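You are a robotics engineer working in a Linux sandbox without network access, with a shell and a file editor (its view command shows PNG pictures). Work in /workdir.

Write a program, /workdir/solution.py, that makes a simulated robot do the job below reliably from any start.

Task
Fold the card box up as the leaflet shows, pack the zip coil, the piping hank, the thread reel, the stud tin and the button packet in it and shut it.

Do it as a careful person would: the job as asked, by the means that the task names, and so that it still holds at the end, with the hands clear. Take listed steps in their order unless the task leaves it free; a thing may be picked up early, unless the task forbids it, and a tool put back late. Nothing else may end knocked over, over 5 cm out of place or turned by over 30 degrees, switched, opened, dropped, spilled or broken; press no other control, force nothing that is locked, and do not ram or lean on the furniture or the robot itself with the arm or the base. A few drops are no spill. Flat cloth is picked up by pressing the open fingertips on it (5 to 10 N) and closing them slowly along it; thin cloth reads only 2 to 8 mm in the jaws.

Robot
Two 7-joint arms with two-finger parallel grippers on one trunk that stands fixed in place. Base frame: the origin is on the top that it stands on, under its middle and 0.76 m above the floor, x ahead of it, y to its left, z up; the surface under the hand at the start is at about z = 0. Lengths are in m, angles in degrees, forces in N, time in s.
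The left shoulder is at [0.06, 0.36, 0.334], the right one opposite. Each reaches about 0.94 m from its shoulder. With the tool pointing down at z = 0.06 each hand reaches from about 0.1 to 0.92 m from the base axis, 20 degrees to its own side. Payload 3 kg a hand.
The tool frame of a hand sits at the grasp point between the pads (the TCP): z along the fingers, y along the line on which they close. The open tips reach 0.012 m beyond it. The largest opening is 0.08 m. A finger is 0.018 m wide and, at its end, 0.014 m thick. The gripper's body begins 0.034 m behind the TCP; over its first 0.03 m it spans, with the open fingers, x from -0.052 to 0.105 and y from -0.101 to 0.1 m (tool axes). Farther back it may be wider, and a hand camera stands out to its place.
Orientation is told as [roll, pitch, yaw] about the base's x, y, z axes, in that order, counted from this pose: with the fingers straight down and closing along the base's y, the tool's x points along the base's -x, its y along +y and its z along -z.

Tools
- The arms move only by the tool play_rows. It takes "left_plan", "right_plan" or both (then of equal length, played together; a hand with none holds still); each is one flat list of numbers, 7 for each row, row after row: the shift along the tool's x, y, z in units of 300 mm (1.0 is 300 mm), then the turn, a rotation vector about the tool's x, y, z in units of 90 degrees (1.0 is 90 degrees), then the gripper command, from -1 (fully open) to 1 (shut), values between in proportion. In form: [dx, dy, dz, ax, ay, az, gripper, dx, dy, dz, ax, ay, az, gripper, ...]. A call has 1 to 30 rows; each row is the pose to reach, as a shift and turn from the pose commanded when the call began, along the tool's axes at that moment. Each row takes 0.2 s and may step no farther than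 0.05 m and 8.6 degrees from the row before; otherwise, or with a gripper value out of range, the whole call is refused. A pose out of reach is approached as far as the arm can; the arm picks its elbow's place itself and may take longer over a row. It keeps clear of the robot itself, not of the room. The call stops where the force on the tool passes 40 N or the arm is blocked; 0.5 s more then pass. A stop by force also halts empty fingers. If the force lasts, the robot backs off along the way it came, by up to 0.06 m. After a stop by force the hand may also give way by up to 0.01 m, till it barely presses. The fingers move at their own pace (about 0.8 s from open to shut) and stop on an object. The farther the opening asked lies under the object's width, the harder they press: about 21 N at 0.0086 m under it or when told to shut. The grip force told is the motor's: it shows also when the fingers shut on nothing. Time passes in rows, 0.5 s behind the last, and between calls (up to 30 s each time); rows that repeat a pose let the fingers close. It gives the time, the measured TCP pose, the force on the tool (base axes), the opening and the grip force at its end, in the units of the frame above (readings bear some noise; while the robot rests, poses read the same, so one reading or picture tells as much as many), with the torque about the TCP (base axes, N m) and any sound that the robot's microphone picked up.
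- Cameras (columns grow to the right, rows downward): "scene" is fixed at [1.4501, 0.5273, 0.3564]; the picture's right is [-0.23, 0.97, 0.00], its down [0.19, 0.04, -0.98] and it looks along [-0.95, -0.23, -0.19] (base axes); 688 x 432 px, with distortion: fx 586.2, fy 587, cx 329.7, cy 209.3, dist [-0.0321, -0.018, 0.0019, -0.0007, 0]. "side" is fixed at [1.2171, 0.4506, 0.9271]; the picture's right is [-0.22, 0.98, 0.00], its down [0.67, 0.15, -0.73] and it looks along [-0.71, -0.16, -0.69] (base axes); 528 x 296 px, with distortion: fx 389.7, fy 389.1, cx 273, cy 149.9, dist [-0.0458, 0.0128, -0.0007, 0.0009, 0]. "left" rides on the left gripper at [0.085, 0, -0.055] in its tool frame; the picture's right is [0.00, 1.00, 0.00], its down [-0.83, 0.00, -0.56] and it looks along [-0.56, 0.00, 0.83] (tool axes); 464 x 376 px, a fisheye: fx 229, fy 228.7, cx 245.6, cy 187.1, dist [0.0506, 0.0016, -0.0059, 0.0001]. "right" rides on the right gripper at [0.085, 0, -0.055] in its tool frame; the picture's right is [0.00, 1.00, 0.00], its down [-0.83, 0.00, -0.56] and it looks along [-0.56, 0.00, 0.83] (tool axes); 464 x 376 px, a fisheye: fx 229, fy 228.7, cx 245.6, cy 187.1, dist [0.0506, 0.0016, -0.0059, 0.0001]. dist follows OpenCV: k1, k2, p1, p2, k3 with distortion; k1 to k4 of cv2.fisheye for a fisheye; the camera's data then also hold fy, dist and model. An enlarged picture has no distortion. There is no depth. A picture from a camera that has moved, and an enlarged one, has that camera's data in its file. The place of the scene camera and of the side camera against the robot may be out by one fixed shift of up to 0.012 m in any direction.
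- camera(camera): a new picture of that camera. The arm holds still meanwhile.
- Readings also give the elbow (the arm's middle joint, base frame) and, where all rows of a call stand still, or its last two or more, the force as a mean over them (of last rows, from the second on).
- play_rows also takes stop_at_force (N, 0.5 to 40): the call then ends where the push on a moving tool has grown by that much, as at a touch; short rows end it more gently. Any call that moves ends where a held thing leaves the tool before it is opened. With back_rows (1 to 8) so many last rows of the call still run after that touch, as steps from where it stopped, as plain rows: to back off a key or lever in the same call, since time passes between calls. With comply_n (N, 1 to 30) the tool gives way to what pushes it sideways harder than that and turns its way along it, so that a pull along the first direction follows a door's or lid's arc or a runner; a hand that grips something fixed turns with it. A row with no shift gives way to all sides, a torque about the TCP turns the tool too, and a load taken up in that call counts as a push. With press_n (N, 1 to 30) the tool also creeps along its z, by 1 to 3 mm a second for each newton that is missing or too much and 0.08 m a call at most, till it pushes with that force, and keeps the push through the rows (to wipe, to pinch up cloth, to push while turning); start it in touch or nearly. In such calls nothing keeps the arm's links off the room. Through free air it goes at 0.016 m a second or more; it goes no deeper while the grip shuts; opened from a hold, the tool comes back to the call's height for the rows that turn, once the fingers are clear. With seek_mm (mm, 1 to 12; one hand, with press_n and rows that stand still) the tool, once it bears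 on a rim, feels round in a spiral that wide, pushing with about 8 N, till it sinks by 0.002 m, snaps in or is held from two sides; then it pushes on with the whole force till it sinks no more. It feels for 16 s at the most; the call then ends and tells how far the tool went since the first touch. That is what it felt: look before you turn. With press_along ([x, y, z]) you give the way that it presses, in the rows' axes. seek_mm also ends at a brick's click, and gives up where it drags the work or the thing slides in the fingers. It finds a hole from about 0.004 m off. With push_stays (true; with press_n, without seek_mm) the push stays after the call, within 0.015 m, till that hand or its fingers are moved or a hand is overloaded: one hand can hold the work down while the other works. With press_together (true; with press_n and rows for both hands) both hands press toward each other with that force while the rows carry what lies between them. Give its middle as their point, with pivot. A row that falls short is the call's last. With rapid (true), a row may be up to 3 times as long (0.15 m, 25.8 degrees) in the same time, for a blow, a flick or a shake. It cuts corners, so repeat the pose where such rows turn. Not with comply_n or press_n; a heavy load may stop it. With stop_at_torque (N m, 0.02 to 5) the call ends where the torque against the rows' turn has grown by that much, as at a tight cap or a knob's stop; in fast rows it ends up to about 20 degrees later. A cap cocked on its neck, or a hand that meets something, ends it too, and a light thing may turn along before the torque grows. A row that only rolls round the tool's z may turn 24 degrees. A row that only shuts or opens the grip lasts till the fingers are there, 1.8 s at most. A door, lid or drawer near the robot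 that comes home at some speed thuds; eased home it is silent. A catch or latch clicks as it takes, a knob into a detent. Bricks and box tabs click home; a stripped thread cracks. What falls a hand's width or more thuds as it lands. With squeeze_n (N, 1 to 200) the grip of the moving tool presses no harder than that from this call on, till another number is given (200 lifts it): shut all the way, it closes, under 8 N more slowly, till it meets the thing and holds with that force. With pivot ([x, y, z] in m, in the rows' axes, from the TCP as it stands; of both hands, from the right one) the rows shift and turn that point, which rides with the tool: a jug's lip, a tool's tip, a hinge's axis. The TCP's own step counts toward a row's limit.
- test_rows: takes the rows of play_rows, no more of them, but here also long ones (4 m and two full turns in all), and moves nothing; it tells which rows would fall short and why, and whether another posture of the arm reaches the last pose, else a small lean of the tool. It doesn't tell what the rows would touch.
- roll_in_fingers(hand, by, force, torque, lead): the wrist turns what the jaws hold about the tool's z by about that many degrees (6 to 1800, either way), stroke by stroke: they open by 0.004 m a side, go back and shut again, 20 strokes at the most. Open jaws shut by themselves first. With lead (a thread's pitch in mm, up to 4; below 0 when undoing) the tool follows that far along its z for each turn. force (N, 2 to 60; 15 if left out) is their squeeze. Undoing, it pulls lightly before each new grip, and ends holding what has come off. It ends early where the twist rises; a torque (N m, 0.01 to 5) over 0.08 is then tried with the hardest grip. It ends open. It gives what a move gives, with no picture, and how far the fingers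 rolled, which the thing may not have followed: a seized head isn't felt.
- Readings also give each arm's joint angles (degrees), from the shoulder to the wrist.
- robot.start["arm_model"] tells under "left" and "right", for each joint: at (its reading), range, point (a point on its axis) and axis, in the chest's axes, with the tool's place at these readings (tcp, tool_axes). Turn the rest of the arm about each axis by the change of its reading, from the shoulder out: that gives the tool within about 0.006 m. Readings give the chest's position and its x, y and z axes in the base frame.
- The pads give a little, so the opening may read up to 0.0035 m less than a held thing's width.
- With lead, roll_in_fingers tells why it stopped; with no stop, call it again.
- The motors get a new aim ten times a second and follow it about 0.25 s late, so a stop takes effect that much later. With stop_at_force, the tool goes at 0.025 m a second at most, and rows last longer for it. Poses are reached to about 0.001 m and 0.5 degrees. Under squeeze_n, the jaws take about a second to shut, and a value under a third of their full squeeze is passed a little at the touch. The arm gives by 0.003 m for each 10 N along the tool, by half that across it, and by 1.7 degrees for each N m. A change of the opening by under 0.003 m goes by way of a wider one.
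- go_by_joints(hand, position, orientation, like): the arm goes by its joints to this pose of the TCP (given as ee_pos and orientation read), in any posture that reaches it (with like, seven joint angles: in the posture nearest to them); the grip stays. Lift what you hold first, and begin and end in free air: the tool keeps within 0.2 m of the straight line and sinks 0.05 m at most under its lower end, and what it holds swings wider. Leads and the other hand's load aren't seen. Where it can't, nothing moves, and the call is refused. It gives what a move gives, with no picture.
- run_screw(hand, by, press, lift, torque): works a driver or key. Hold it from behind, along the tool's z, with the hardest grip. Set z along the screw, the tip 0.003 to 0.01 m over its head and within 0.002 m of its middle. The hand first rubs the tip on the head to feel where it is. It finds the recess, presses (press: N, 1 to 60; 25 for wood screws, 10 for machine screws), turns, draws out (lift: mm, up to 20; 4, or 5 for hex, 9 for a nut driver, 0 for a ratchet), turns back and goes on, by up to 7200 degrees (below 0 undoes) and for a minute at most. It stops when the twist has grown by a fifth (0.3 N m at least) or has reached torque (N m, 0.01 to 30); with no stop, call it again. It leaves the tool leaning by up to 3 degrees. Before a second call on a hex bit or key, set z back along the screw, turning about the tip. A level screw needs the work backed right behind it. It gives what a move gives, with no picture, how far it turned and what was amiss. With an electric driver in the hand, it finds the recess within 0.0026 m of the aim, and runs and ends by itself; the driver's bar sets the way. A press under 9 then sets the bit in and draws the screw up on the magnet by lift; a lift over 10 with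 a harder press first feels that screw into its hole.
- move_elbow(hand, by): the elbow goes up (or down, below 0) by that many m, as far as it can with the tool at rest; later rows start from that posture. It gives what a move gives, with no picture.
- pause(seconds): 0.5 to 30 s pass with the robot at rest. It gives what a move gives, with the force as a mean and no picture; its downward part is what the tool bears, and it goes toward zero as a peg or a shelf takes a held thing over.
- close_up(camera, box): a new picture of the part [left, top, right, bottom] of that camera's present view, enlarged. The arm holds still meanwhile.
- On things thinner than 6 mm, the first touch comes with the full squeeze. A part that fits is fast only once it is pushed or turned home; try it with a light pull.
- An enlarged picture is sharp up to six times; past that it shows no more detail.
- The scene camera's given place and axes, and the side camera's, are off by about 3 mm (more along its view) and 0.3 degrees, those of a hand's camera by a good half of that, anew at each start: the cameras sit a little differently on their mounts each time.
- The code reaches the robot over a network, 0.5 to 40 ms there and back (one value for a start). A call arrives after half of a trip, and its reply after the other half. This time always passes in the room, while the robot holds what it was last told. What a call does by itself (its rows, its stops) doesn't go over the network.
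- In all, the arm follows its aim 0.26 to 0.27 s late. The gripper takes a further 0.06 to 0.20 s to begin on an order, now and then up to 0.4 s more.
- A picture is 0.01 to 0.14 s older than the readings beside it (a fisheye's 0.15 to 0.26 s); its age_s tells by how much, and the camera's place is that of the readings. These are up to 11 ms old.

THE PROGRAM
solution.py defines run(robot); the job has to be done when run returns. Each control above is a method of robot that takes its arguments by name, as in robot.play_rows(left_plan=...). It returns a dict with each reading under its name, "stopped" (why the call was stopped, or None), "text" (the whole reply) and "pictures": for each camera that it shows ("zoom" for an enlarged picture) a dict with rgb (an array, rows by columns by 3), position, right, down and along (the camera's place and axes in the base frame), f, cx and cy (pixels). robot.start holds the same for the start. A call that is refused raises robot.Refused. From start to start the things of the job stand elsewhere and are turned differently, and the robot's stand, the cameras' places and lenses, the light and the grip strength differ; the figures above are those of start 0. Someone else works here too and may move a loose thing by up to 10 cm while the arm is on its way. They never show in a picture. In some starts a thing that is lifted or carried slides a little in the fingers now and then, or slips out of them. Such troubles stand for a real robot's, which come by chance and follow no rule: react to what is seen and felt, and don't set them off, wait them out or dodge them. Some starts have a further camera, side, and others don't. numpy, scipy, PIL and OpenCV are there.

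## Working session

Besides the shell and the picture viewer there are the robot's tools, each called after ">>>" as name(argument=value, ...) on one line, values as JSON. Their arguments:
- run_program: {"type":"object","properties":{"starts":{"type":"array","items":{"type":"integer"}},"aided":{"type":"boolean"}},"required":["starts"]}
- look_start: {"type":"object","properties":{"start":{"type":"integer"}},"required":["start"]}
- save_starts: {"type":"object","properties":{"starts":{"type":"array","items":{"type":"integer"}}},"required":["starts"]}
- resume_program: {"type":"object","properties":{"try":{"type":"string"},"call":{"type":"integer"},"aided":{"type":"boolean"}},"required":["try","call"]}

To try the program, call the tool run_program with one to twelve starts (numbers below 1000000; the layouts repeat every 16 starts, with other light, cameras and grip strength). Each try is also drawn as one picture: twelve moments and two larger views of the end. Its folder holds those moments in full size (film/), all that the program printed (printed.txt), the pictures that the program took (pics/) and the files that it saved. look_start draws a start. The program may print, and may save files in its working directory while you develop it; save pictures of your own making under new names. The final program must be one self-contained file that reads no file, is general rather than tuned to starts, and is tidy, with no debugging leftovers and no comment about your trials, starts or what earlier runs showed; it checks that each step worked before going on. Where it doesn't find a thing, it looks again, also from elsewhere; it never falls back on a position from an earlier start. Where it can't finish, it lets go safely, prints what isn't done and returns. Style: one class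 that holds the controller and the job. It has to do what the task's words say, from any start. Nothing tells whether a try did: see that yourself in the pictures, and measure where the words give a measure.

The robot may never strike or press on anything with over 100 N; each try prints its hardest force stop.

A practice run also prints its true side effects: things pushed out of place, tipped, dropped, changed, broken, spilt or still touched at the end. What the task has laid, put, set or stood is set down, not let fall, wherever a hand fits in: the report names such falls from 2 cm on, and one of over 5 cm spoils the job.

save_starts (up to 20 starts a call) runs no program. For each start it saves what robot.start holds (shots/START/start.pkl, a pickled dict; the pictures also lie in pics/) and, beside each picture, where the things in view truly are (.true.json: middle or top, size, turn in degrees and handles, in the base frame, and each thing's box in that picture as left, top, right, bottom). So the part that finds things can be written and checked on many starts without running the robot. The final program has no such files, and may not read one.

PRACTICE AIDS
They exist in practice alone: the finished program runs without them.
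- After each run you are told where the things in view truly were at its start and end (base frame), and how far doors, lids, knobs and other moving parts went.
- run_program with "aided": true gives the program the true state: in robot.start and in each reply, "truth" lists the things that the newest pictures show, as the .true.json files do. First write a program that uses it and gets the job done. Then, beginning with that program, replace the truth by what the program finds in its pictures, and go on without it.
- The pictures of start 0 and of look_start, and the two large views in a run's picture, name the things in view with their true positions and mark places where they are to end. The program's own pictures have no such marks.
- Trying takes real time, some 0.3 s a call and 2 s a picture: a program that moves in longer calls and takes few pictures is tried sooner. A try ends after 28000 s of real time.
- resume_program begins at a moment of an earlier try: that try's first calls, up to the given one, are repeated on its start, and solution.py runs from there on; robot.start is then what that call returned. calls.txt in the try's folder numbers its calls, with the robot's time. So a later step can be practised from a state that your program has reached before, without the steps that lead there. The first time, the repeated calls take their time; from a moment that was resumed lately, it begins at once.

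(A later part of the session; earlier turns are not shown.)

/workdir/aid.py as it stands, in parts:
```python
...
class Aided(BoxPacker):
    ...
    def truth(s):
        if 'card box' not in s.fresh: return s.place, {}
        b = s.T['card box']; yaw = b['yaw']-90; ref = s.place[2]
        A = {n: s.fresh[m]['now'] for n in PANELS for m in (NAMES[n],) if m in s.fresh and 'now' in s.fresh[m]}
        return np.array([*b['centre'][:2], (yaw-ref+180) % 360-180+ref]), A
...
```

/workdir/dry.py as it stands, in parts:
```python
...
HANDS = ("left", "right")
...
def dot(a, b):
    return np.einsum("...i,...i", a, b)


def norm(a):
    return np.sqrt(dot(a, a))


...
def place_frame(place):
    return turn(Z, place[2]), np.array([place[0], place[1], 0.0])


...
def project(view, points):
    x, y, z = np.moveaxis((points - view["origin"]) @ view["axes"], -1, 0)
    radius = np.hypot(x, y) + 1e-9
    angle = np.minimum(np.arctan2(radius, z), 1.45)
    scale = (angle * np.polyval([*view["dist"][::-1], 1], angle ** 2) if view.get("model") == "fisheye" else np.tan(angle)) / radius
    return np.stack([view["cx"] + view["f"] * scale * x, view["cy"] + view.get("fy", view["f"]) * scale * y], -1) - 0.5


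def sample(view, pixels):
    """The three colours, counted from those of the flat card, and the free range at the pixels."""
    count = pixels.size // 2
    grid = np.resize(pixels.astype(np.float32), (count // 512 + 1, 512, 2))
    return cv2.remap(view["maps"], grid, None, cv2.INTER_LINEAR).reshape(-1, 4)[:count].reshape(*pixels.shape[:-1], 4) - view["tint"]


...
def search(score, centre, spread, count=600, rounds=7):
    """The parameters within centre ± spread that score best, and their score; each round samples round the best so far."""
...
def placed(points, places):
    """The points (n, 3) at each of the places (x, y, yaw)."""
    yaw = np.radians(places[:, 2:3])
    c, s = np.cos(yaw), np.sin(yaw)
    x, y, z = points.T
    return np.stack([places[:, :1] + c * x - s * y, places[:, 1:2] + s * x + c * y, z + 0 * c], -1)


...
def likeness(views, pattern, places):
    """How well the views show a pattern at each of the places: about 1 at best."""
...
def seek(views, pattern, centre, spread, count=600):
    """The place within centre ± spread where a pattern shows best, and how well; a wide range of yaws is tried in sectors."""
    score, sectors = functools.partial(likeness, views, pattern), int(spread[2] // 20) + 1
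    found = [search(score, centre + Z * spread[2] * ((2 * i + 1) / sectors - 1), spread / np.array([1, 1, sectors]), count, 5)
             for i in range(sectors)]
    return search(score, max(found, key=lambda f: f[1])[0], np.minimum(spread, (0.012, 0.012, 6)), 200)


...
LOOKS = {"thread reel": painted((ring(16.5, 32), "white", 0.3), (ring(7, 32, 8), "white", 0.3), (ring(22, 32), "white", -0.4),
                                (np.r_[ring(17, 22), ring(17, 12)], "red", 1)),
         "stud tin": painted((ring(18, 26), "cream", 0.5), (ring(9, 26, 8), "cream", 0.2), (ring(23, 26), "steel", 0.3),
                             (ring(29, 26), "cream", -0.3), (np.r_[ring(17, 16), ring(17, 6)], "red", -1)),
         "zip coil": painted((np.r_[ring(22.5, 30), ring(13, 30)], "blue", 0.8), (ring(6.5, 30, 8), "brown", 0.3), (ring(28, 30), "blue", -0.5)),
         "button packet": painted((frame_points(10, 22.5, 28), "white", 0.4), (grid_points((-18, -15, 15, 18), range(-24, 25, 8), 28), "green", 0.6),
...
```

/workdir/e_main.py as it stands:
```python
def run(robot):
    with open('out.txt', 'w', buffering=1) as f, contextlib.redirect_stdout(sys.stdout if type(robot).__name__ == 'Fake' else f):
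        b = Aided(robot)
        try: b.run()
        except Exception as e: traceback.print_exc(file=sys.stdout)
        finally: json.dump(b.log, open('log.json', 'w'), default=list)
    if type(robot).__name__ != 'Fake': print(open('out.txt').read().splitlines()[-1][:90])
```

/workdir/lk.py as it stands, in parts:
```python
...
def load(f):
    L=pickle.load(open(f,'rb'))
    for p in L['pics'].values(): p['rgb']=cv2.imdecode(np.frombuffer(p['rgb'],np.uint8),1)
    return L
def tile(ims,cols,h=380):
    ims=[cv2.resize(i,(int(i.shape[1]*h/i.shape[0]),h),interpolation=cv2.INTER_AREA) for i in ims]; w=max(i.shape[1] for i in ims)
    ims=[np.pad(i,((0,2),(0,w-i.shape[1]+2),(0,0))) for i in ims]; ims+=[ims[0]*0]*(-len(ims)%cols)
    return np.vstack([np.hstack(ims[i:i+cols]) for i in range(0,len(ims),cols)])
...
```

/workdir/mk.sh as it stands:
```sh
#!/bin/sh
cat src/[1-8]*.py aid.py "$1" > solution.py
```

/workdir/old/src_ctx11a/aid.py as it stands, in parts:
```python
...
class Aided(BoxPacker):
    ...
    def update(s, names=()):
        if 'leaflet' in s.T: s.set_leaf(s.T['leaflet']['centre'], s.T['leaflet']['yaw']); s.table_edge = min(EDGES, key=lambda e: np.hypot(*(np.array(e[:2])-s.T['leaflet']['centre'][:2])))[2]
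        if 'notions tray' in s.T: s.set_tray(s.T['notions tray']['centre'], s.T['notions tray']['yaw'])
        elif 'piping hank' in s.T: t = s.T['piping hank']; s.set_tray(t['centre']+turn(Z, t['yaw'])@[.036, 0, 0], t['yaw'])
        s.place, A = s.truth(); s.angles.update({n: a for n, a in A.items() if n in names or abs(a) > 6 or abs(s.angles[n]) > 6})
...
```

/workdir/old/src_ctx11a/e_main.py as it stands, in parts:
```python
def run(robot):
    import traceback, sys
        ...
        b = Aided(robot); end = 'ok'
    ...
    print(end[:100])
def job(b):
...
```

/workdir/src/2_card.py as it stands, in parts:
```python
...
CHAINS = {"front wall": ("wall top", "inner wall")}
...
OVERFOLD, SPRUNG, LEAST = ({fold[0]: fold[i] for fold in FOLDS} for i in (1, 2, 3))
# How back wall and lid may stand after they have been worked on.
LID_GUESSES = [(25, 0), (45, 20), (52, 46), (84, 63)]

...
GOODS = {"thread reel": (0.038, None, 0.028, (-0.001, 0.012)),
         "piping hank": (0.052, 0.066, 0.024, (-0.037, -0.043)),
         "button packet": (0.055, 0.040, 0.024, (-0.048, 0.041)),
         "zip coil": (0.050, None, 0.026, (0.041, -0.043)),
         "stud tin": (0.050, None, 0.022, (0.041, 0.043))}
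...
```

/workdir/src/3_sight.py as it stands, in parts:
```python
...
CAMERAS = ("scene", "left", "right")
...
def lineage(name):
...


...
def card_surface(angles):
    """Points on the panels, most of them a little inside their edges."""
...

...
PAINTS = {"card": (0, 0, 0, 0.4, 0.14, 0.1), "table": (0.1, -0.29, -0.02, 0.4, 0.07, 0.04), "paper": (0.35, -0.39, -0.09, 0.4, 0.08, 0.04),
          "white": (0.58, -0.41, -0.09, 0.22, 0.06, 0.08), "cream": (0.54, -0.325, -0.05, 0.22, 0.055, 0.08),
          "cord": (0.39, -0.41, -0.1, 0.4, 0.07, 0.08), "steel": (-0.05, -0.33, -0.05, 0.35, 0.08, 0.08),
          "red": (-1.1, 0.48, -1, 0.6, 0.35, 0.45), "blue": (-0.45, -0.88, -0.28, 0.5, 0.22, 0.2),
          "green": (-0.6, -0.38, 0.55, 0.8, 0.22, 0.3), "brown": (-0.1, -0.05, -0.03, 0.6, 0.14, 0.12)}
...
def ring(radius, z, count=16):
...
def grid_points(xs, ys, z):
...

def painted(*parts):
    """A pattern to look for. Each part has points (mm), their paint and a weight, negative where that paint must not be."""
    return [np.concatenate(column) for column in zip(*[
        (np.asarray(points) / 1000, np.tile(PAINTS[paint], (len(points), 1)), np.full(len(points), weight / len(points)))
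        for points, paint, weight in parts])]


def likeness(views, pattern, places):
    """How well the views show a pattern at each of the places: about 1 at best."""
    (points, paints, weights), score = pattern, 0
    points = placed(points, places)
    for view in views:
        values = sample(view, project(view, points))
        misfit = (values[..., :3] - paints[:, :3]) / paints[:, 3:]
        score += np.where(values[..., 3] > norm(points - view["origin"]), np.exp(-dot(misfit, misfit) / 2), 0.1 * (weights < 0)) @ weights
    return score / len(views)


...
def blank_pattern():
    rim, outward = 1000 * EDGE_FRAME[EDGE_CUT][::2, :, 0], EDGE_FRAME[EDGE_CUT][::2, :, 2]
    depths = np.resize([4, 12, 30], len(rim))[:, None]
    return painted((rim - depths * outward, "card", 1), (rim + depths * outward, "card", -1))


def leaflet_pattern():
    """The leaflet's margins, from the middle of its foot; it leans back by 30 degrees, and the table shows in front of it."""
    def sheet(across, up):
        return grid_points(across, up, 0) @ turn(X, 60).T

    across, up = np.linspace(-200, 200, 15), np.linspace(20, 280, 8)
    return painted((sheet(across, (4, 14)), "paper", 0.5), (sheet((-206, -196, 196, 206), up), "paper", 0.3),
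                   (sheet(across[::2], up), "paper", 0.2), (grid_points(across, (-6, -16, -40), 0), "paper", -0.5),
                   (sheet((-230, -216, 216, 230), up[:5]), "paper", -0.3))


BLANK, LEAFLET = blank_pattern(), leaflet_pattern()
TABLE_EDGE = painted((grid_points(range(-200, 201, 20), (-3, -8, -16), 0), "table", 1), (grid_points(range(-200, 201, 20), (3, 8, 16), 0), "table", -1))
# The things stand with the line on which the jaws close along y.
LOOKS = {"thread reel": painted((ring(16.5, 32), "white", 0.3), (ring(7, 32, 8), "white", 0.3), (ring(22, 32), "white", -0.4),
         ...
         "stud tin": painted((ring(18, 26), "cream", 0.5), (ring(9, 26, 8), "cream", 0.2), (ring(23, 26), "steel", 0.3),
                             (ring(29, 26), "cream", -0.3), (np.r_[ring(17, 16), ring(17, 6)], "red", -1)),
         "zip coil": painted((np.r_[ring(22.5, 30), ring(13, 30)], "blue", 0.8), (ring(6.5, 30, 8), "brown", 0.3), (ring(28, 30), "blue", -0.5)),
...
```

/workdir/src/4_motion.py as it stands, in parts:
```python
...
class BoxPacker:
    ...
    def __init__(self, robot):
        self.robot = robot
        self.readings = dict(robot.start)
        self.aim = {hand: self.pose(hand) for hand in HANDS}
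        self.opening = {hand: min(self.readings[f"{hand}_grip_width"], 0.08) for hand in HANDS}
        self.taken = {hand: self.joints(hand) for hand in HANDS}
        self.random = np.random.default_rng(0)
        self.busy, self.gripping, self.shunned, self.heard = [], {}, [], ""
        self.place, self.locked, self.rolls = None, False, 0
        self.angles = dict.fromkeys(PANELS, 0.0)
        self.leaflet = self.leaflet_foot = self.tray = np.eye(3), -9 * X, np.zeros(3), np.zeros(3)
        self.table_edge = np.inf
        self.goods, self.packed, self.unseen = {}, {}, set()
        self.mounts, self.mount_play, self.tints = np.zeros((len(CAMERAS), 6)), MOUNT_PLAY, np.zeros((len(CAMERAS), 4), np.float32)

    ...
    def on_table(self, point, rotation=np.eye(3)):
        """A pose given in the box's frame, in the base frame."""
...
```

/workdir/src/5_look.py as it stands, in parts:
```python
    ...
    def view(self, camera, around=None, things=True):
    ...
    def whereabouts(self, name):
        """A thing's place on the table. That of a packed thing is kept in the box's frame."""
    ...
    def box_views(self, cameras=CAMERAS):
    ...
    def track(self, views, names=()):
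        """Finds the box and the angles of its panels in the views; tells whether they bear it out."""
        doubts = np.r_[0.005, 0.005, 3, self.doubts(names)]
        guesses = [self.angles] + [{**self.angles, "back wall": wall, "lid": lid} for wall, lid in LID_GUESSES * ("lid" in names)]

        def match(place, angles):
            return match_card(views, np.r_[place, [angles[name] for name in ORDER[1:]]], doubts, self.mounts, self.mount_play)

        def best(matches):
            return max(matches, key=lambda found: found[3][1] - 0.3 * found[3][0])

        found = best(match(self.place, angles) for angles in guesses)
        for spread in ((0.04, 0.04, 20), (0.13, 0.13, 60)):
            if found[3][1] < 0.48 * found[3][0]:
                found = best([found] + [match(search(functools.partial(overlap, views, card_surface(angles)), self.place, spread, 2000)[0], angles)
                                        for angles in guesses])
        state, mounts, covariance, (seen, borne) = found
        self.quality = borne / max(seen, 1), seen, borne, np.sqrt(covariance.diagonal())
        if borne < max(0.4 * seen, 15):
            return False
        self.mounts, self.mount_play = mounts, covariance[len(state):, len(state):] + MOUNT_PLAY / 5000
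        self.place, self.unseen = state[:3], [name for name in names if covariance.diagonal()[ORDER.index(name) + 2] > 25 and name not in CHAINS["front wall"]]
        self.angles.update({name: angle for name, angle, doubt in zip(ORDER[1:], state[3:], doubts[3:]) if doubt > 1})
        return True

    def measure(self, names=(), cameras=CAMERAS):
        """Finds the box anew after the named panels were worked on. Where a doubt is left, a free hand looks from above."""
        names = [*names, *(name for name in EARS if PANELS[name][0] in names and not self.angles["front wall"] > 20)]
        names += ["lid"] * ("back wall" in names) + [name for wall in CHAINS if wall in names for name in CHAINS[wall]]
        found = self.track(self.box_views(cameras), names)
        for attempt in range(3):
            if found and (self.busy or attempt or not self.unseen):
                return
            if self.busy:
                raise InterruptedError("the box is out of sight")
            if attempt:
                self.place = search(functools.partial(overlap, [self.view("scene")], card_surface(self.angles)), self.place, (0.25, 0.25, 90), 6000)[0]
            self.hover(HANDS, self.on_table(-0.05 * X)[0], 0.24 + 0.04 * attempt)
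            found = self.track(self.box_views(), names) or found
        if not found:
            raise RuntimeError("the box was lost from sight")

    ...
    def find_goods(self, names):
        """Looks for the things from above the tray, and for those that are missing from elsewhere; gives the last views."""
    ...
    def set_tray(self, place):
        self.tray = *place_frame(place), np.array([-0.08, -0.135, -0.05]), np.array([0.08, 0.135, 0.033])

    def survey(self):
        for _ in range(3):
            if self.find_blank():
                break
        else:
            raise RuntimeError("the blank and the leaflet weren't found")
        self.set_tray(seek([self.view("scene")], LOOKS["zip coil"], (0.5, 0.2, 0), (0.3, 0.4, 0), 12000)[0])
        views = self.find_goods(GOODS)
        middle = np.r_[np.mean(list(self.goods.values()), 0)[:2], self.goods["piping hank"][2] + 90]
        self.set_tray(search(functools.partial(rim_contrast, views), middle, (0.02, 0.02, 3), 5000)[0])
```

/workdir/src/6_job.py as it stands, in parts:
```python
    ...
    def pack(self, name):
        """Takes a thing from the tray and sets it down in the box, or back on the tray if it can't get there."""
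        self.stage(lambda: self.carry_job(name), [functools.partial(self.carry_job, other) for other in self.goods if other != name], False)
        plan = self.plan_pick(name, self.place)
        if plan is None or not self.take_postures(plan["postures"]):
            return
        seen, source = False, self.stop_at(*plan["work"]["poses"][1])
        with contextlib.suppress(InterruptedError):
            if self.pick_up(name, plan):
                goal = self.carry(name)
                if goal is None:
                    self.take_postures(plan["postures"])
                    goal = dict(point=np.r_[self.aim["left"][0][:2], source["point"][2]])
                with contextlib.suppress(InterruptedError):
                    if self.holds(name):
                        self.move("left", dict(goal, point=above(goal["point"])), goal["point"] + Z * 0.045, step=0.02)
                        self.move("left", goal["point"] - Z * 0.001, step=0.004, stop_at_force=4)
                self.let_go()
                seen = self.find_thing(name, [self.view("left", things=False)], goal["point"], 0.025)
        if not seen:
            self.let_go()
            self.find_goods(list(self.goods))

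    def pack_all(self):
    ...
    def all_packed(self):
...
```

```bash
cd /workdir && python3 - <<'E'
s=open('src/5_look.py').read()
s=s.replace('''        views = self.find_goods(GOODS)
        middle = np.r_[np.mean(list(self.goods.values()), 0)[:2], self.goods["piping hank"][2] + 90]
        self.set_tray(search(functools.partial(rim_contrast, views), middle, (0.02, 0.02, 3), 5000)[0])
''','''        views = self.find_goods(GOODS)
        self.find_tray(views, np.r_[np.mean([self.whereabouts(name) for name in GOODS], 0)[:2], self.whereabouts("piping hank")[2] + 90])
''')
s=s.replace('''    def survey(self):''','''    def find_tray(self, views, guess):
        self.set_tray(search(functools.partial(rim_contrast, views), guess, (0.02, 0.02, 4), 6000)[0])

    def survey(self):''')
s=s.replace('''        self.tray = *place_frame(place)''','''        self.tray_place = place
        self.tray = *place_frame(place)''')
open('src/5_look.py','w').write(s)
s=open('src/6_job.py').read()
s=s.replace('''        self.find_goods(list(self.goods))
        for _ in''','''        self.find_tray(self.find_goods(list(self.goods)), self.tray_place)
        for _ in''')
open('src/6_job.py','w').write(s)
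s=open('src/4_motion.py').read()
s=s.replace("        self.table_edge = np.inf","        self.tray_place, self.table_edge = None, np.inf")
open('src/4_motion.py','w').write(s)
E
cat > t8.py <<'E'
exec(open('t6.py').read().split('for run in sorted')[0])
exec(open('aid.py').read())
os.makedirs('/tmp/o',exist_ok=True)
class Q(Aided):
    def __init__(s,Ls):
        class R: start=dict(Ls[0]['readings'],pictures={'scene':Ls[5]['pics']['scene']})
        super().__init__(R); s.Ls=Ls; s.k=1; s.at(Ls[0])
    def at(s,L): s.L=L; s.readings=L['readings']; s.T.update(L['truth']); s.fresh=L['truth']
    def hover(s,*a):
        if s.k<5: s.k+=1; s.at(s.Ls[s.k])
        return 'left'
    def picture(s,c,around):
        if c=='scene' and around is None: return s.Ls[5]['pics']['scene']
        if c=='scene' and s.L is s.Ls[5]: return s.Ls[1]['pics']['zoom']
        return s.L['pics'].get('zoom' if c=='scene' else c) or s.Ls[4]['pics']['right']
    def save(s,*a): s.n+=1
for run in sorted(glob.glob('runs/073*'))[int(sys.argv[1])::2]:
    fs=sorted(glob.glob(run+'/look*.pkl')); b=Q([lk.load(f) for f in fs[:6]]); b.survey()
    for f in fs[50:]:
        L=lk.load(f)
        if L['tag']=='packed':
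            b.at(L); b.place=L['place']; b.angles=dict(L['angles']); b.locked=True; b.angles.update(SPRUNG['inner wall']); b.packed={n:np.r_[GOODS[n][3],0] for n in GOODS}; b.goods={}
            try: print(run,b.all_packed())
            except RuntimeError as e: print(run,e)
            L=lk.load(fs[-1]); b.at(L); b.place=L['place']; b.angles.update({"back wall": 90, "lid": 88, "tuck": 90}); b.measure(['back wall'])
E
(timeout 550 python3 t8.py 0 > w/a.txt 2>&1 &  timeout 550 python3 t8.py 1 > w/b.txt 2>&1; wait); cat w/a.txt w/b.txt | cut -c1-220
```

```text
survey [ 0.3  0.3 -2.7] [ 0.3  0.3 -3. ] q0.49 edge 0.439 tray [0.6 0.3 0. ] [0.559, 0.266, 0.006] leaf [ 0.3 -0.   0. ] cpu=22
   L2 #0 t=912 q0.34 LOST  [ 0.3  0.3 84. ] moved 0
   L3 #0 t=912 q0.34 LOST  [ 0.3  0.3 84. ] moved 0
   L4 #0 t=912 q-0.02 LOST  [  0.3   0.3 182.9] moved 0 ERR [-53. -40.  99.]
   L5 #0 t=912 q-0.02 LOST  [  0.3   0.3 184.5] moved 0 ERR [-42. -48. 101.]
runs/073_start32 the box was lost from sight
   L6 #0 t=989 q0.56  FW:90 WT:82 IW:98 BW:68 lid:16 tuck:62 LS:90 LW:90 LFE:90 LBE:88 RS:90 RW:93 RFE:90 RBE:94 [  0.3   0.1 186.1] moved 0 TRUE lid:28 tuck:53
survey [0.2 0.3 1.3] [0.2 0.3 1. ] q0.58 edge 0.439 tray [0.6 0.2 0. ] [0.573, 0.203, 0.006] leaf [ 0.3 -0.   0. ] cpu=20
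   L7 stud tin True score 0.38 err 0 packed
runs/073_start34 True
   L8 #0 t=980 q0.50  FW:90 WT:82 IW:98 BW:51 lid:44 tuck:90 LS:90 LW:89 LFE:90 LBE:87 RS:90 RW:93 RFE:90 RBE:87 [  0.3   0.1 180.2] moved 1 TRUE tuck:46
survey [  0.3   0.2 -27.6] [  0.3   0.2 -28. ] q0.59 edge 0.442 tray [0.6 0.2 0. ] [0.553, 0.218, 0.006] leaf [ 0.3 -0.   0. ] cpu=19
   L7 stud tin False score 0.21 err -1 packed
   L8 stud tin False score 0.32 err -1 packed
   L8 stud tin True score 0.56 err 95 
runs/073_start37 False
   L9 #0 t=1077 q0.36 LOST FW:90 WT:82 IW:98 BW:90 lid:88 tuck:90 LS:90 LW:93 LFE:90 LBE:91 RS:90 RW:88 RFE:90 RBE:93 [  0.3   0.1 181. ] moved 0 TRUE lid:47 tuck:48
   L10 #0 t=1077 q0.36 LOST FW:90 WT:82 IW:98 BW:90 lid:88 tuck:90 LS:90 LW:93 LFE:90 LBE:91 RS:90 RW:88 RFE:90 RBE:93 [  0.3   0.1 181. ] moved 0 TRUE lid:47 tuck:48
   L11 #0 t=1077 q0.34 LOST FW:90 WT:82 IW:98 BW:90 lid:88 tuck:90 LS:90 LW:93 LFE:90 LBE:91 RS:90 RW:88 RFE:90 RBE:93 [  0.3   0.2 263.9] moved 0 ERR [35. 80. 83.] TRUE lid:47 tuck:48
   L12 #0 t=1077 q0.25 LOST FW:90 WT:82 IW:98 BW:90 lid:88 tuck:90 LS:90 LW:93 LFE:90 LBE:91 RS:90 RW:88 RFE:90 RBE:93 [  0.3   0.2 350.4] moved 0 ERR [ 48.  66. 169.] TRUE lid:47 tuck:48
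Traceback (most recent call last):
  File "/workdir/t8.py", line 25, in <module>
    L=lk.load(fs[-1]); b.at(L); b.place=L['place']; b.angles.update({"back wall": 90, "lid": 88, "tuck": 90}); b.measure(['back wall'])
                                                                                                               ~~~~~~~~~^^^^^^^^^^^^^^^
  File "<string>", line 1601, in measure
RuntimeError: the box was lost from sight
survey [0.2 0.2 4.6] [0.2 0.2 5. ] q0.59 edge 0.483 tray [0.6 0.3 0. ] [0.56, 0.267, 0.006] leaf [0.4 0.  0. ] cpu=22
   L3 thread reel True score 0.40 err 2 packed
   L7 stud tin True score 0.31 err 3 packed
runs/073_start33 True
   L8 #0 t=1081 q0.49  FW:90 WT:82 IW:98 BW:57 lid:35 tuck:82 LS:90 LW:92 LFE:90 LBE:80 RS:90 RW:91 RFE:90 RBE:94 [  0.3   0.2 180.6] moved 2 TRUE lid:46 tuck:48
survey [ 0.3  0.2 22.4] [ 0.3  0.2 22. ] q0.47 edge 0.439 tray [0.6 0.3 0. ] [0.571, 0.274, 0.006] leaf [ 0.4 -0.1  0. ] cpu=20
survey [ 0.3  0.2 17.2] [ 0.3  0.2 17. ] q0.50 edge 0.438 tray [0.7 0.2 0. ] [0.651, 0.217, 0.006] leaf [ 0.3 -0.1  0. ] cpu=19
survey [  0.3   0.2 -36. ] [  0.3   0.2 -36. ] q0.62 edge 0.438 tray [0.6 0.2 0. ] [0.552, 0.215, 0.006] leaf [ 0.4 -0.   0. ] cpu=18
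   L2 #0 t=884 q0.34 LOST  [ 0.3  0.3 90. ] moved 0
   L3 #0 t=884 q0.34 LOST  [ 0.3  0.3 90. ] moved 0
   L4 #0 t=884 q-0.12 LOST  [0.3 0.3 4.3] moved 0 ERR [-28. -64. -86.]
   L5 #0 t=884 q-0.14 LOST  [ 0.3  0.2 -4.4] moved 0 ERR [-41. -89. -94.]
runs/073_start42 the box was lost from sight
   L6 #0 t=980 q0.51  FW:90 WT:82 IW:98 BW:51 lid:47 tuck:87 LS:90 LW:91 LFE:90 LBE:86 RS:90 RW:93 RFE:90 RBE:89 [  0.3   0.1 181. ] moved 1 TRUE tuck:47
   L0 piping hank True score 0.84 err 5 
   L0 button packet True score 0.43 err 2 
survey [0.3 0.2 2.9] [0.3 0.2 3. ] q0.61 edge 0.488 tray [0.7 0.3 0. ] [0.65, 0.287, 0.006] leaf [0.4 0.1 0. ] cpu=16
   L2 #0 t=911 q0.27 LOST  [  0.4   0.4 102. ] moved 0
   L3 #0 t=911 q0.27 LOST  [  0.4   0.4 102. ] moved 0
   L4 #0 t=911 q-0.09 LOST  [  0.3   0.3 205.1] moved 0 ERR [ -45. -126.  103.]
   L5 #0 t=911 q-0.09 LOST  [  0.3   0.3 210.7] moved 0 ERR [ -35. -152.  109.]
runs/073_start45 the box was lost from sight
   L6 #0 t=928 q0.54  FW:90 WT:82 IW:98 BW:20 lid:-2 tuck:59 LS:90 LW:98 LFE:90 LBE:94 RS:90 RW:88 RFE:90 RBE:95 [  0.4   0.4 101.8] moved 1
   L0 button packet True score 0.51 err 6 
   L0 stud tin True score 0.61 err 4 
survey [0.2 0.3 2.8] [0.2 0.3 3. ] q0.65 edge 0.440 tray [0.6 0.2 0. ] [0.588, 0.197, 0.006] leaf [ 0.3 -0.1  0. ] cpu=13
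   L2 #0 t=830 q0.36 LOST  [ 0.4  0.4 42. ] moved 0
   L3 #0 t=830 q0.36 LOST  [ 0.4  0.4 42. ] moved 0
   L4 #0 t=830 q-0.08 LOST  [ 0.3  0.3 -7.8] moved 0 ERR [-151.  -95.  -50.]
   L5 #0 t=830 q-0.06 LOST  [ 0.3  0.3 17.6] moved 0 ERR [-134.  -99.  -24.]
runs/073_start47 the box was lost from sight
   L6 #0 t=847 q0.60  FW:90 WT:82 IW:98 BW:19 tuck:65 LS:90 LW:91 LFE:90 LBE:94 RS:90 RW:91 RFE:90 RBE:94 [ 0.4  0.4 42.1] moved 2
```

```bash
cd /workdir && python3 - <<'E'
s=open('src/5_look.py').read()
s=s.replace('''            if attempt:
                self.place = search(functools.partial(overlap, [self.view("scene")], card_surface(self.angles)), self.place, (0.25, 0.25, 90), 6000)[0]
            self.hover(HANDS, self.on_table(-0.05 * X)[0], 0.24 + 0.04 * attempt)
''','''            self.hover(HANDS[attempt % 2:], self.on_table(-0.05 * X)[0], 0.24 + 0.04 * attempt)
''')
s=s.replace('''        for spread in ((0.04, 0.04, 20), (0.13, 0.13, 60)):
            if found[3][1] < 0.48 * found[3][0]:
                found = best([found] + [match(search(functools.partial(overlap, views, card_surface(angles)), self.place, spread, 2000)[0], angles)
''','''        for spread, doubtful in (((0.04, 0.04, 20), 0.48), ((0.13, 0.13, 60), 0.48), ((0.22, 0.22, 100), 0.4)):
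            if found[3][1] < doubtful * found[3][0]:
                found = best([found] + [match(search(functools.partial(overlap, views, card_surface(angles)), self.place, spread, 3000)[0], angles)
''')
s=s.replace('''"back wall": wall, "lid": lid} for wall, lid in LID_GUESSES * ("lid" in names)]''','''**dict(zip(lineage("tuck"), guess))} for guess in LID_GUESSES * ("lid" in names)]''')
s=s.replace('''names += ["lid"] * ("back wall" in names)''','''names += ["lid", "tuck"] * ("back wall" in names)''')
s=s.replace('''> 25 and name not in CHAINS["front wall"]]''','''> 25 and name not in (*CHAINS["front wall"], "tuck")]''')
open('src/5_look.py','w').write(s)
s=open('src/2_card.py').read()
s=s.replace('''# How back wall and lid may stand after they have been worked on.
LID_GUESSES = [(25, 0), (45, 20), (52, 46), (84, 63)]''','''# How tuck, lid and back wall may stand after the lid has been worked on.
LID_GUESSES = [(60, 0, 22), (55, 22, 45), (48, 46, 51), (48, 65, 80)]''')
open('src/2_card.py','w').write(s)
s=open('src/3_sight.py').read()
s=s.replace('(ring(29, 26), "cream", -0.3)','(ring(30, 26), "cream", -0.55)')
open('src/3_sight.py','w').write(s)
s=open('t8.py').read()
s=s.replace("    def save(s,*a)","    def box_views(s,cams=CAMERAS): return super().box_views([c for c in cams if c=='scene' or c in s.L['pics']])\n    def save(s,*a)")
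s=s.replace("b.measure(['back wall'])","b.measure(['back wall']); print(b.truth()[1].get('back wall'), b.truth()[1].get('lid'))")
open('t8.py','w').write(s)
E
(timeout 550 python3 t8.py 0 > w/a.txt 2>&1 &  timeout 550 python3 t8.py 1 > w/b.txt 2>&1; wait); cat w/a.txt w/b.txt | grep -v ^survey | cut -c1-220
```

```text
   L7 stud tin True score 0.44 err 3 packed
runs/073_start32 True
   L8 #0 t=989 q0.57  FW:90 WT:82 IW:98 BW:61 lid:26 tuck:55 LS:90 LW:90 LFE:90 LBE:87 RS:90 RW:89 RFE:90 RBE:94 [  0.3   0.1 186.2] moved 1
None 27.5
   L7 stud tin True score 0.38 err 1 packed
runs/073_start34 True
   L8 #0 t=980 q0.53  FW:90 WT:82 IW:98 BW:51 lid:43 tuck:48 LS:90 LW:89 LFE:90 LBE:87 RS:90 RW:95 RFE:90 RBE:87 [  0.3   0.1 180.2] moved 1
None 45.8
   L7 stud tin False score 0.21 err -1 packed
   L8 stud tin False score 0.29 err -1 packed
   L8 stud tin True score 0.49 err 91 
runs/073_start37 False
   L9 #0 t=1077 q0.52  FW:90 WT:82 IW:98 BW:51 lid:46 tuck:48 LS:90 LW:93 LFE:90 LBE:88 RS:90 RW:88 RFE:90 RBE:90 [  0.3   0.1 181. ] moved 1
None 47.3
runs/073_start40 True
   L8 #0 t=964 q0.55  FW:90 WT:82 IW:98 BW:48 lid:45 tuck:46 LS:90 LW:88 LFE:90 LBE:85 RS:90 RW:93 RFE:90 RBE:89 [  0.3   0.1 181.3] moved 2
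None 44.8
runs/073_start44 True
   L8 #0 t=972 q0.51  FW:90 WT:82 IW:98 BW:49 lid:47 tuck:46 LS:90 LW:87 LFE:90 LBE:86 RS:90 RW:89 RFE:90 RBE:91 [  0.5   0.4 119. ] moved 1
None 46.7
   L3 thread reel True score 0.40 err 2 packed
   L7 stud tin True score 0.31 err 3 packed
runs/073_start33 True
   L8 #0 t=1081 q0.53  FW:90 WT:82 IW:98 BW:48 lid:47 tuck:47 LS:90 LW:90 LFE:90 LBE:80 RS:90 RW:91 RFE:90 RBE:93 [  0.3   0.2 180.6] moved 3
None 45.6
   L7 stud tin True score 0.43 err 3 packed
runs/073_start42 True
   L8 #0 t=980 q0.55  FW:90 WT:82 IW:98 BW:50 lid:48 tuck:47 LS:90 LW:90 LFE:90 LBE:85 RS:90 RW:92 RFE:90 RBE:88 [  0.3   0.1 180.9] moved 1
None 47.7
   L0 piping hank True score 0.84 err 5 
   L0 button packet True score 0.43 err 2 
runs/073_start45 True
   L8 #0 t=928 q0.55  FW:90 WT:82 IW:98 BW:21 lid:-2 tuck:57 LS:90 LW:95 LFE:90 LBE:93 RS:90 RW:89 RFE:90 RBE:94 [  0.4   0.4 101.9] moved 1
None None
   L0 button packet True score 0.51 err 6 
   L0 stud tin True score 0.56 err 4 
runs/073_start47 True
   L8 #0 t=847 q0.63  FW:90 WT:82 IW:98 BW:19 tuck:57 LS:90 LW:91 LFE:90 LBE:94 RS:90 RW:91 RFE:90 RBE:94 [ 0.4  0.4 42.1] moved 2
None None
```

```bash
cd /workdir && cat > t9.py <<'E'
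exec(open('t8.py').read().split("for run in sorted(glob.glob('runs/073")[0])
run='runs/073_start37'; fs=sorted(glob.glob(run+'/look*.pkl')); b=Q([lk.load(f) for f in fs[:6]]); b.survey()
L=[L for L in map(lk.load,fs[50:]) if L['tag']=='packed'][0]; b.at(L); v=b.view('left',things=False)
p,sc=seek([v],LOOKS['stud tin'],np.r_[b.tray[1][:2],0],(.2,.2,0),8000); im=cv2.resize(v['rgb'],None,fx=2,fy=2)
for q,c in ((p,(255,0,0)),(np.r_[b.T['stud tin']['centre'][:2],0],(0,255,0))):
    print(q*1000,likeness([v],LOOKS['stud tin'],q[None]))
    for u in project(v,placed(LOOKS['stud tin'][0],q[None])[0]): cv2.circle(im,tuple((u*2+.5).astype(int)),1,c,-1)
cv2.imwrite('w/m.png',im[...,::-1])
E
timeout 200 python3 t9.py
```

```text
survey [  0.3   0.2 -27.6] [  0.3   0.2 -28. ] q0.59 edge 0.442 tray [0.6 0.2 0. ] [0.553, 0.218, 0.006] leaf [ 0.3 -0.   0. ] cpu=19
[501.9 121.    0. ] [0.5]
[530. 208.   0.] [-0.2]
```

View /workdir/w/m.png

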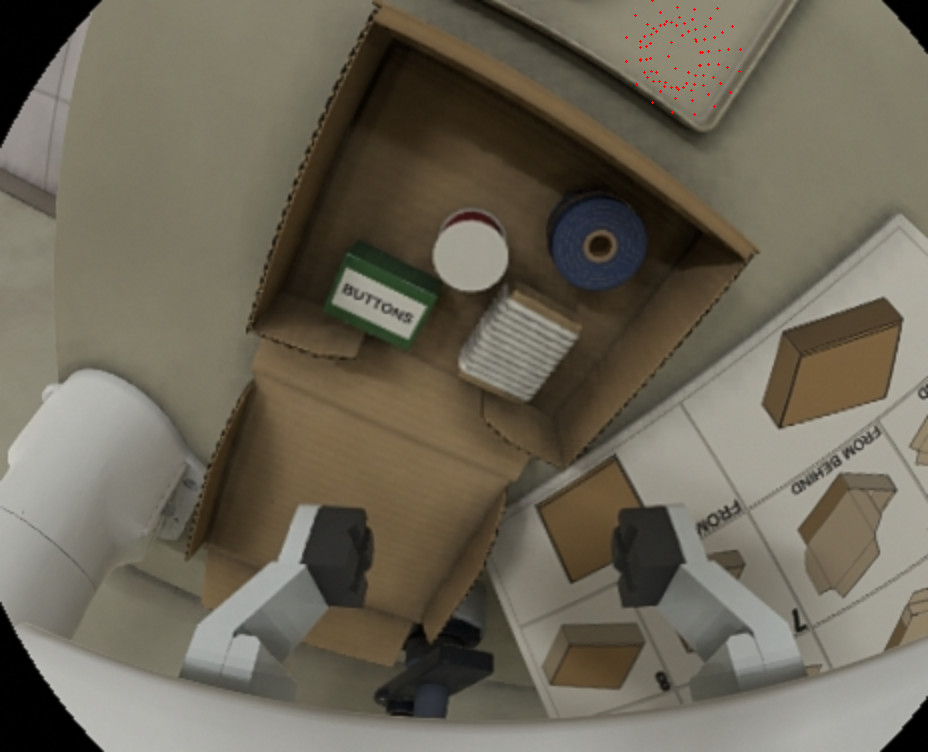

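```bash
cd /workdir && python3 - <<'E'
s=open('src/3_sight.py').read()
s=s.replace('''def painted(*parts):
    """A pattern to look for. Each part has points (mm), their paint and a weight, negative where that paint must not be."""
    return [np.concatenate(column) for column in zip(*[
        (np.asarray(points) / 1000, np.tile(PAINTS[paint], (len(points), 1)), np.full(len(points), weight / len(points)))
        for points, paint, weight in parts])]
''','''def painted(*parts, distrust=0.6):
    """A pattern to look for. Each part has points (mm), their paint and a weight, negative where that paint must not be.

    `distrust` is how much such points count against the pattern while they are out of sight.
    """
    points, paints, weights = (np.concatenate(column) for column in zip(*[
        (points / 1000, np.tile(PAINTS[paint], (len(points), 1)), np.full(len(points), weight / len(points))) for points, paint, weight in parts]))
    return points, paints, weights, distrust * (weights < 0)
''')
s=s.replace("(points, paints, weights), score = pattern, 0","(points, paints, weights, unseen), score = pattern, 0").replace("0.1 * (weights < 0)) @ weights","unseen) @ weights")
s=s.replace('(rim + depths * outward, "card", -1))','(rim + depths * outward, "card", -1), distrust=0.1)').replace('up[:5]), "paper", -0.3))','up[:5]), "paper", -0.3), distrust=0.1)')
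s=s.replace('"table", 1), (grid_points(range(-200, 201, 20), (3, 8, 16), 0), "table", -1))','"table", 1),\n                     (grid_points(range(-200, 201, 20), (3, 8, 16), 0), "table", -1), distrust=0.05)')
s=s.replace('''(np.r_[ring(17, 16), ring(17, 6)], "red", -1)''','''(np.r_[ring(17, 16), ring(17, 6)], "red", -0.6)''')
open('src/3_sight.py','w').write(s)
E
timeout 200 python3 t9.py; (timeout 550 python3 t8.py 0 > w/a.txt 2>&1 &  timeout 550 python3 t8.py 1 > w/b.txt 2>&1; wait); cat w/a.txt w/b.txt | grep  -e score -e runs | cut -c1-220; ./mk.sh e_main.py; python3 -c "import solution"
```

```text
survey [  0.3   0.2 -27.6] [  0.3   0.2 -28. ] q0.59 edge 0.442 tray [0.6 0.2 0. ] [0.553, 0.218, 0.006] leaf [ 0.3 -0.   0. ] cpu=33
[502.6 114.8   0. ] [0.5]
[530. 208.   0.] [-0.7]
   L7 stud tin True score 0.44 err 3 packed
runs/073_start32 True
   L7 stud tin True score 0.38 err 0 packed
runs/073_start34 True
   L7 stud tin False score 0.22 err -1 packed
   L8 stud tin False score 0.27 err -1 packed
   L8 stud tin True score 0.47 err 97 
runs/073_start37 False
runs/073_start40 True
runs/073_start44 True
   L3 thread reel True score 0.40 err 2 packed
   L7 stud tin True score 0.31 err 3 packed
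runs/073_start33 True
   L7 stud tin True score 0.43 err 3 packed
runs/073_start42 True
   L0 piping hank True score 0.84 err 5 
   L0 button packet True score 0.43 err 2 
runs/073_start45 True
   L0 button packet True score 0.51 err 6 
   L0 stud tin True score 0.56 err 4 
runs/073_start47 True
```

```bash
cd /workdir && ls -t runs | head -3 && cat >> t9.py <<'E'
P,paints,w,_=LOOKS['stud tin']; q=placed(P,p[None])[0]; s=sample(v,project(v,q)); m=(s[:,:3]-paints[:,:3])/paints[:,3:]; a=np.exp(-dot(m,m)/2)
for lo,hi in ((0,16),(16,24),(24,40),(40,56)): print((s[lo:hi].mean(0)*100).round(),(a[lo:hi].mean()*100).round(),(s[lo:hi,3]>norm(q[lo:hi]-v['origin'])).mean())
E
timeout 200 python3 t9.py; sed -n '/def find_thing/,/def set_tray/p' src/5_look.py
```

```text
073_start37
073_start33
073_start32
survey [  0.3   0.2 -27.6] [  0.3   0.2 -28. ] q0.59 edge 0.442 tray [0.6 0.2 0. ] [0.553, 0.218, 0.006] leaf [ 0.3 -0.   0. ] cpu=15
[502.6 114.8   0. ] [0.5]
[530. 208.   0.] [-0.7]
[ 36. -32.  -4. 300.] 68.0 1.0
[ 39. -31.  -4. 300.] 76.0 1.0
[ 31. -31.  -4. 300.] 56.0 1.0
[ 11. -29.  -2. 298.] 35.0 1.0
    def find_thing(self, name, views, centre, spread):
        """Looks for a thing within that distance of the centre, notes it as packed or loose, and tells whether it is there."""
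        place, score = seek(views, LOOKS[name], np.r_[centre[:2], 0], (spread, spread, 90 * bool(GOODS[name][1])), 300 + int(2e5 * spread ** 2))
        self.score = score
        if score < (0.35 if spread > 0.03 else 0.25):
            return False
        spot = np.r_[(place - self.place)[:2] @ turn(Z, self.place[2])[:2, :2], place[2] - self.place[2]]
        inside = abs(spot[0]) < 0.07 and abs(spot[1]) < 0.085
        (self.goods if inside else self.packed).pop(name, None)
        (self.packed if inside else self.goods)[name] = spot if inside else place
        return True

    def find_goods(self, names):
        """Looks for the things from above the tray, and for those that are missing from elsewhere; gives the last views."""
        tray, box = self.tray[1], place_frame(self.place)[1]
        for spot, height in ((tray, 0.22), (box, 0.22), (tray, 0.16), ((tray + box) / 2, 0.3)):
            self.hover(("left",), spot, height)
            around = placed(frame_points(0.15, 0.15, 0.02, 0.3), spot[None])[0]
            views = [self.view(camera, around, False) for camera in ("left", "scene")]
            names = [name for name in names if not any(self.find_thing(name, views[:count], spot, 0.2) for count in (2, 1))]
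            if not names:
                return views
        raise RuntimeError(f"the {names[0]} wasn't found")

    def set_tray(self, place):
```

```bash
cd /workdir && python3 - <<'E'
s=open('src/5_look.py').read()
s=s.replace("if score < (0.35 if spread > 0.03 else 0.25):","if score < (0.25 if spread < 0.03 else 0.55 if len(views) == 1 else 0.4):")
open('src/5_look.py','w').write(s)
E
./mk.sh e_main.py; python3 -c "import solution" && cp -r src old/src_b5
```

```text
(no output)
```

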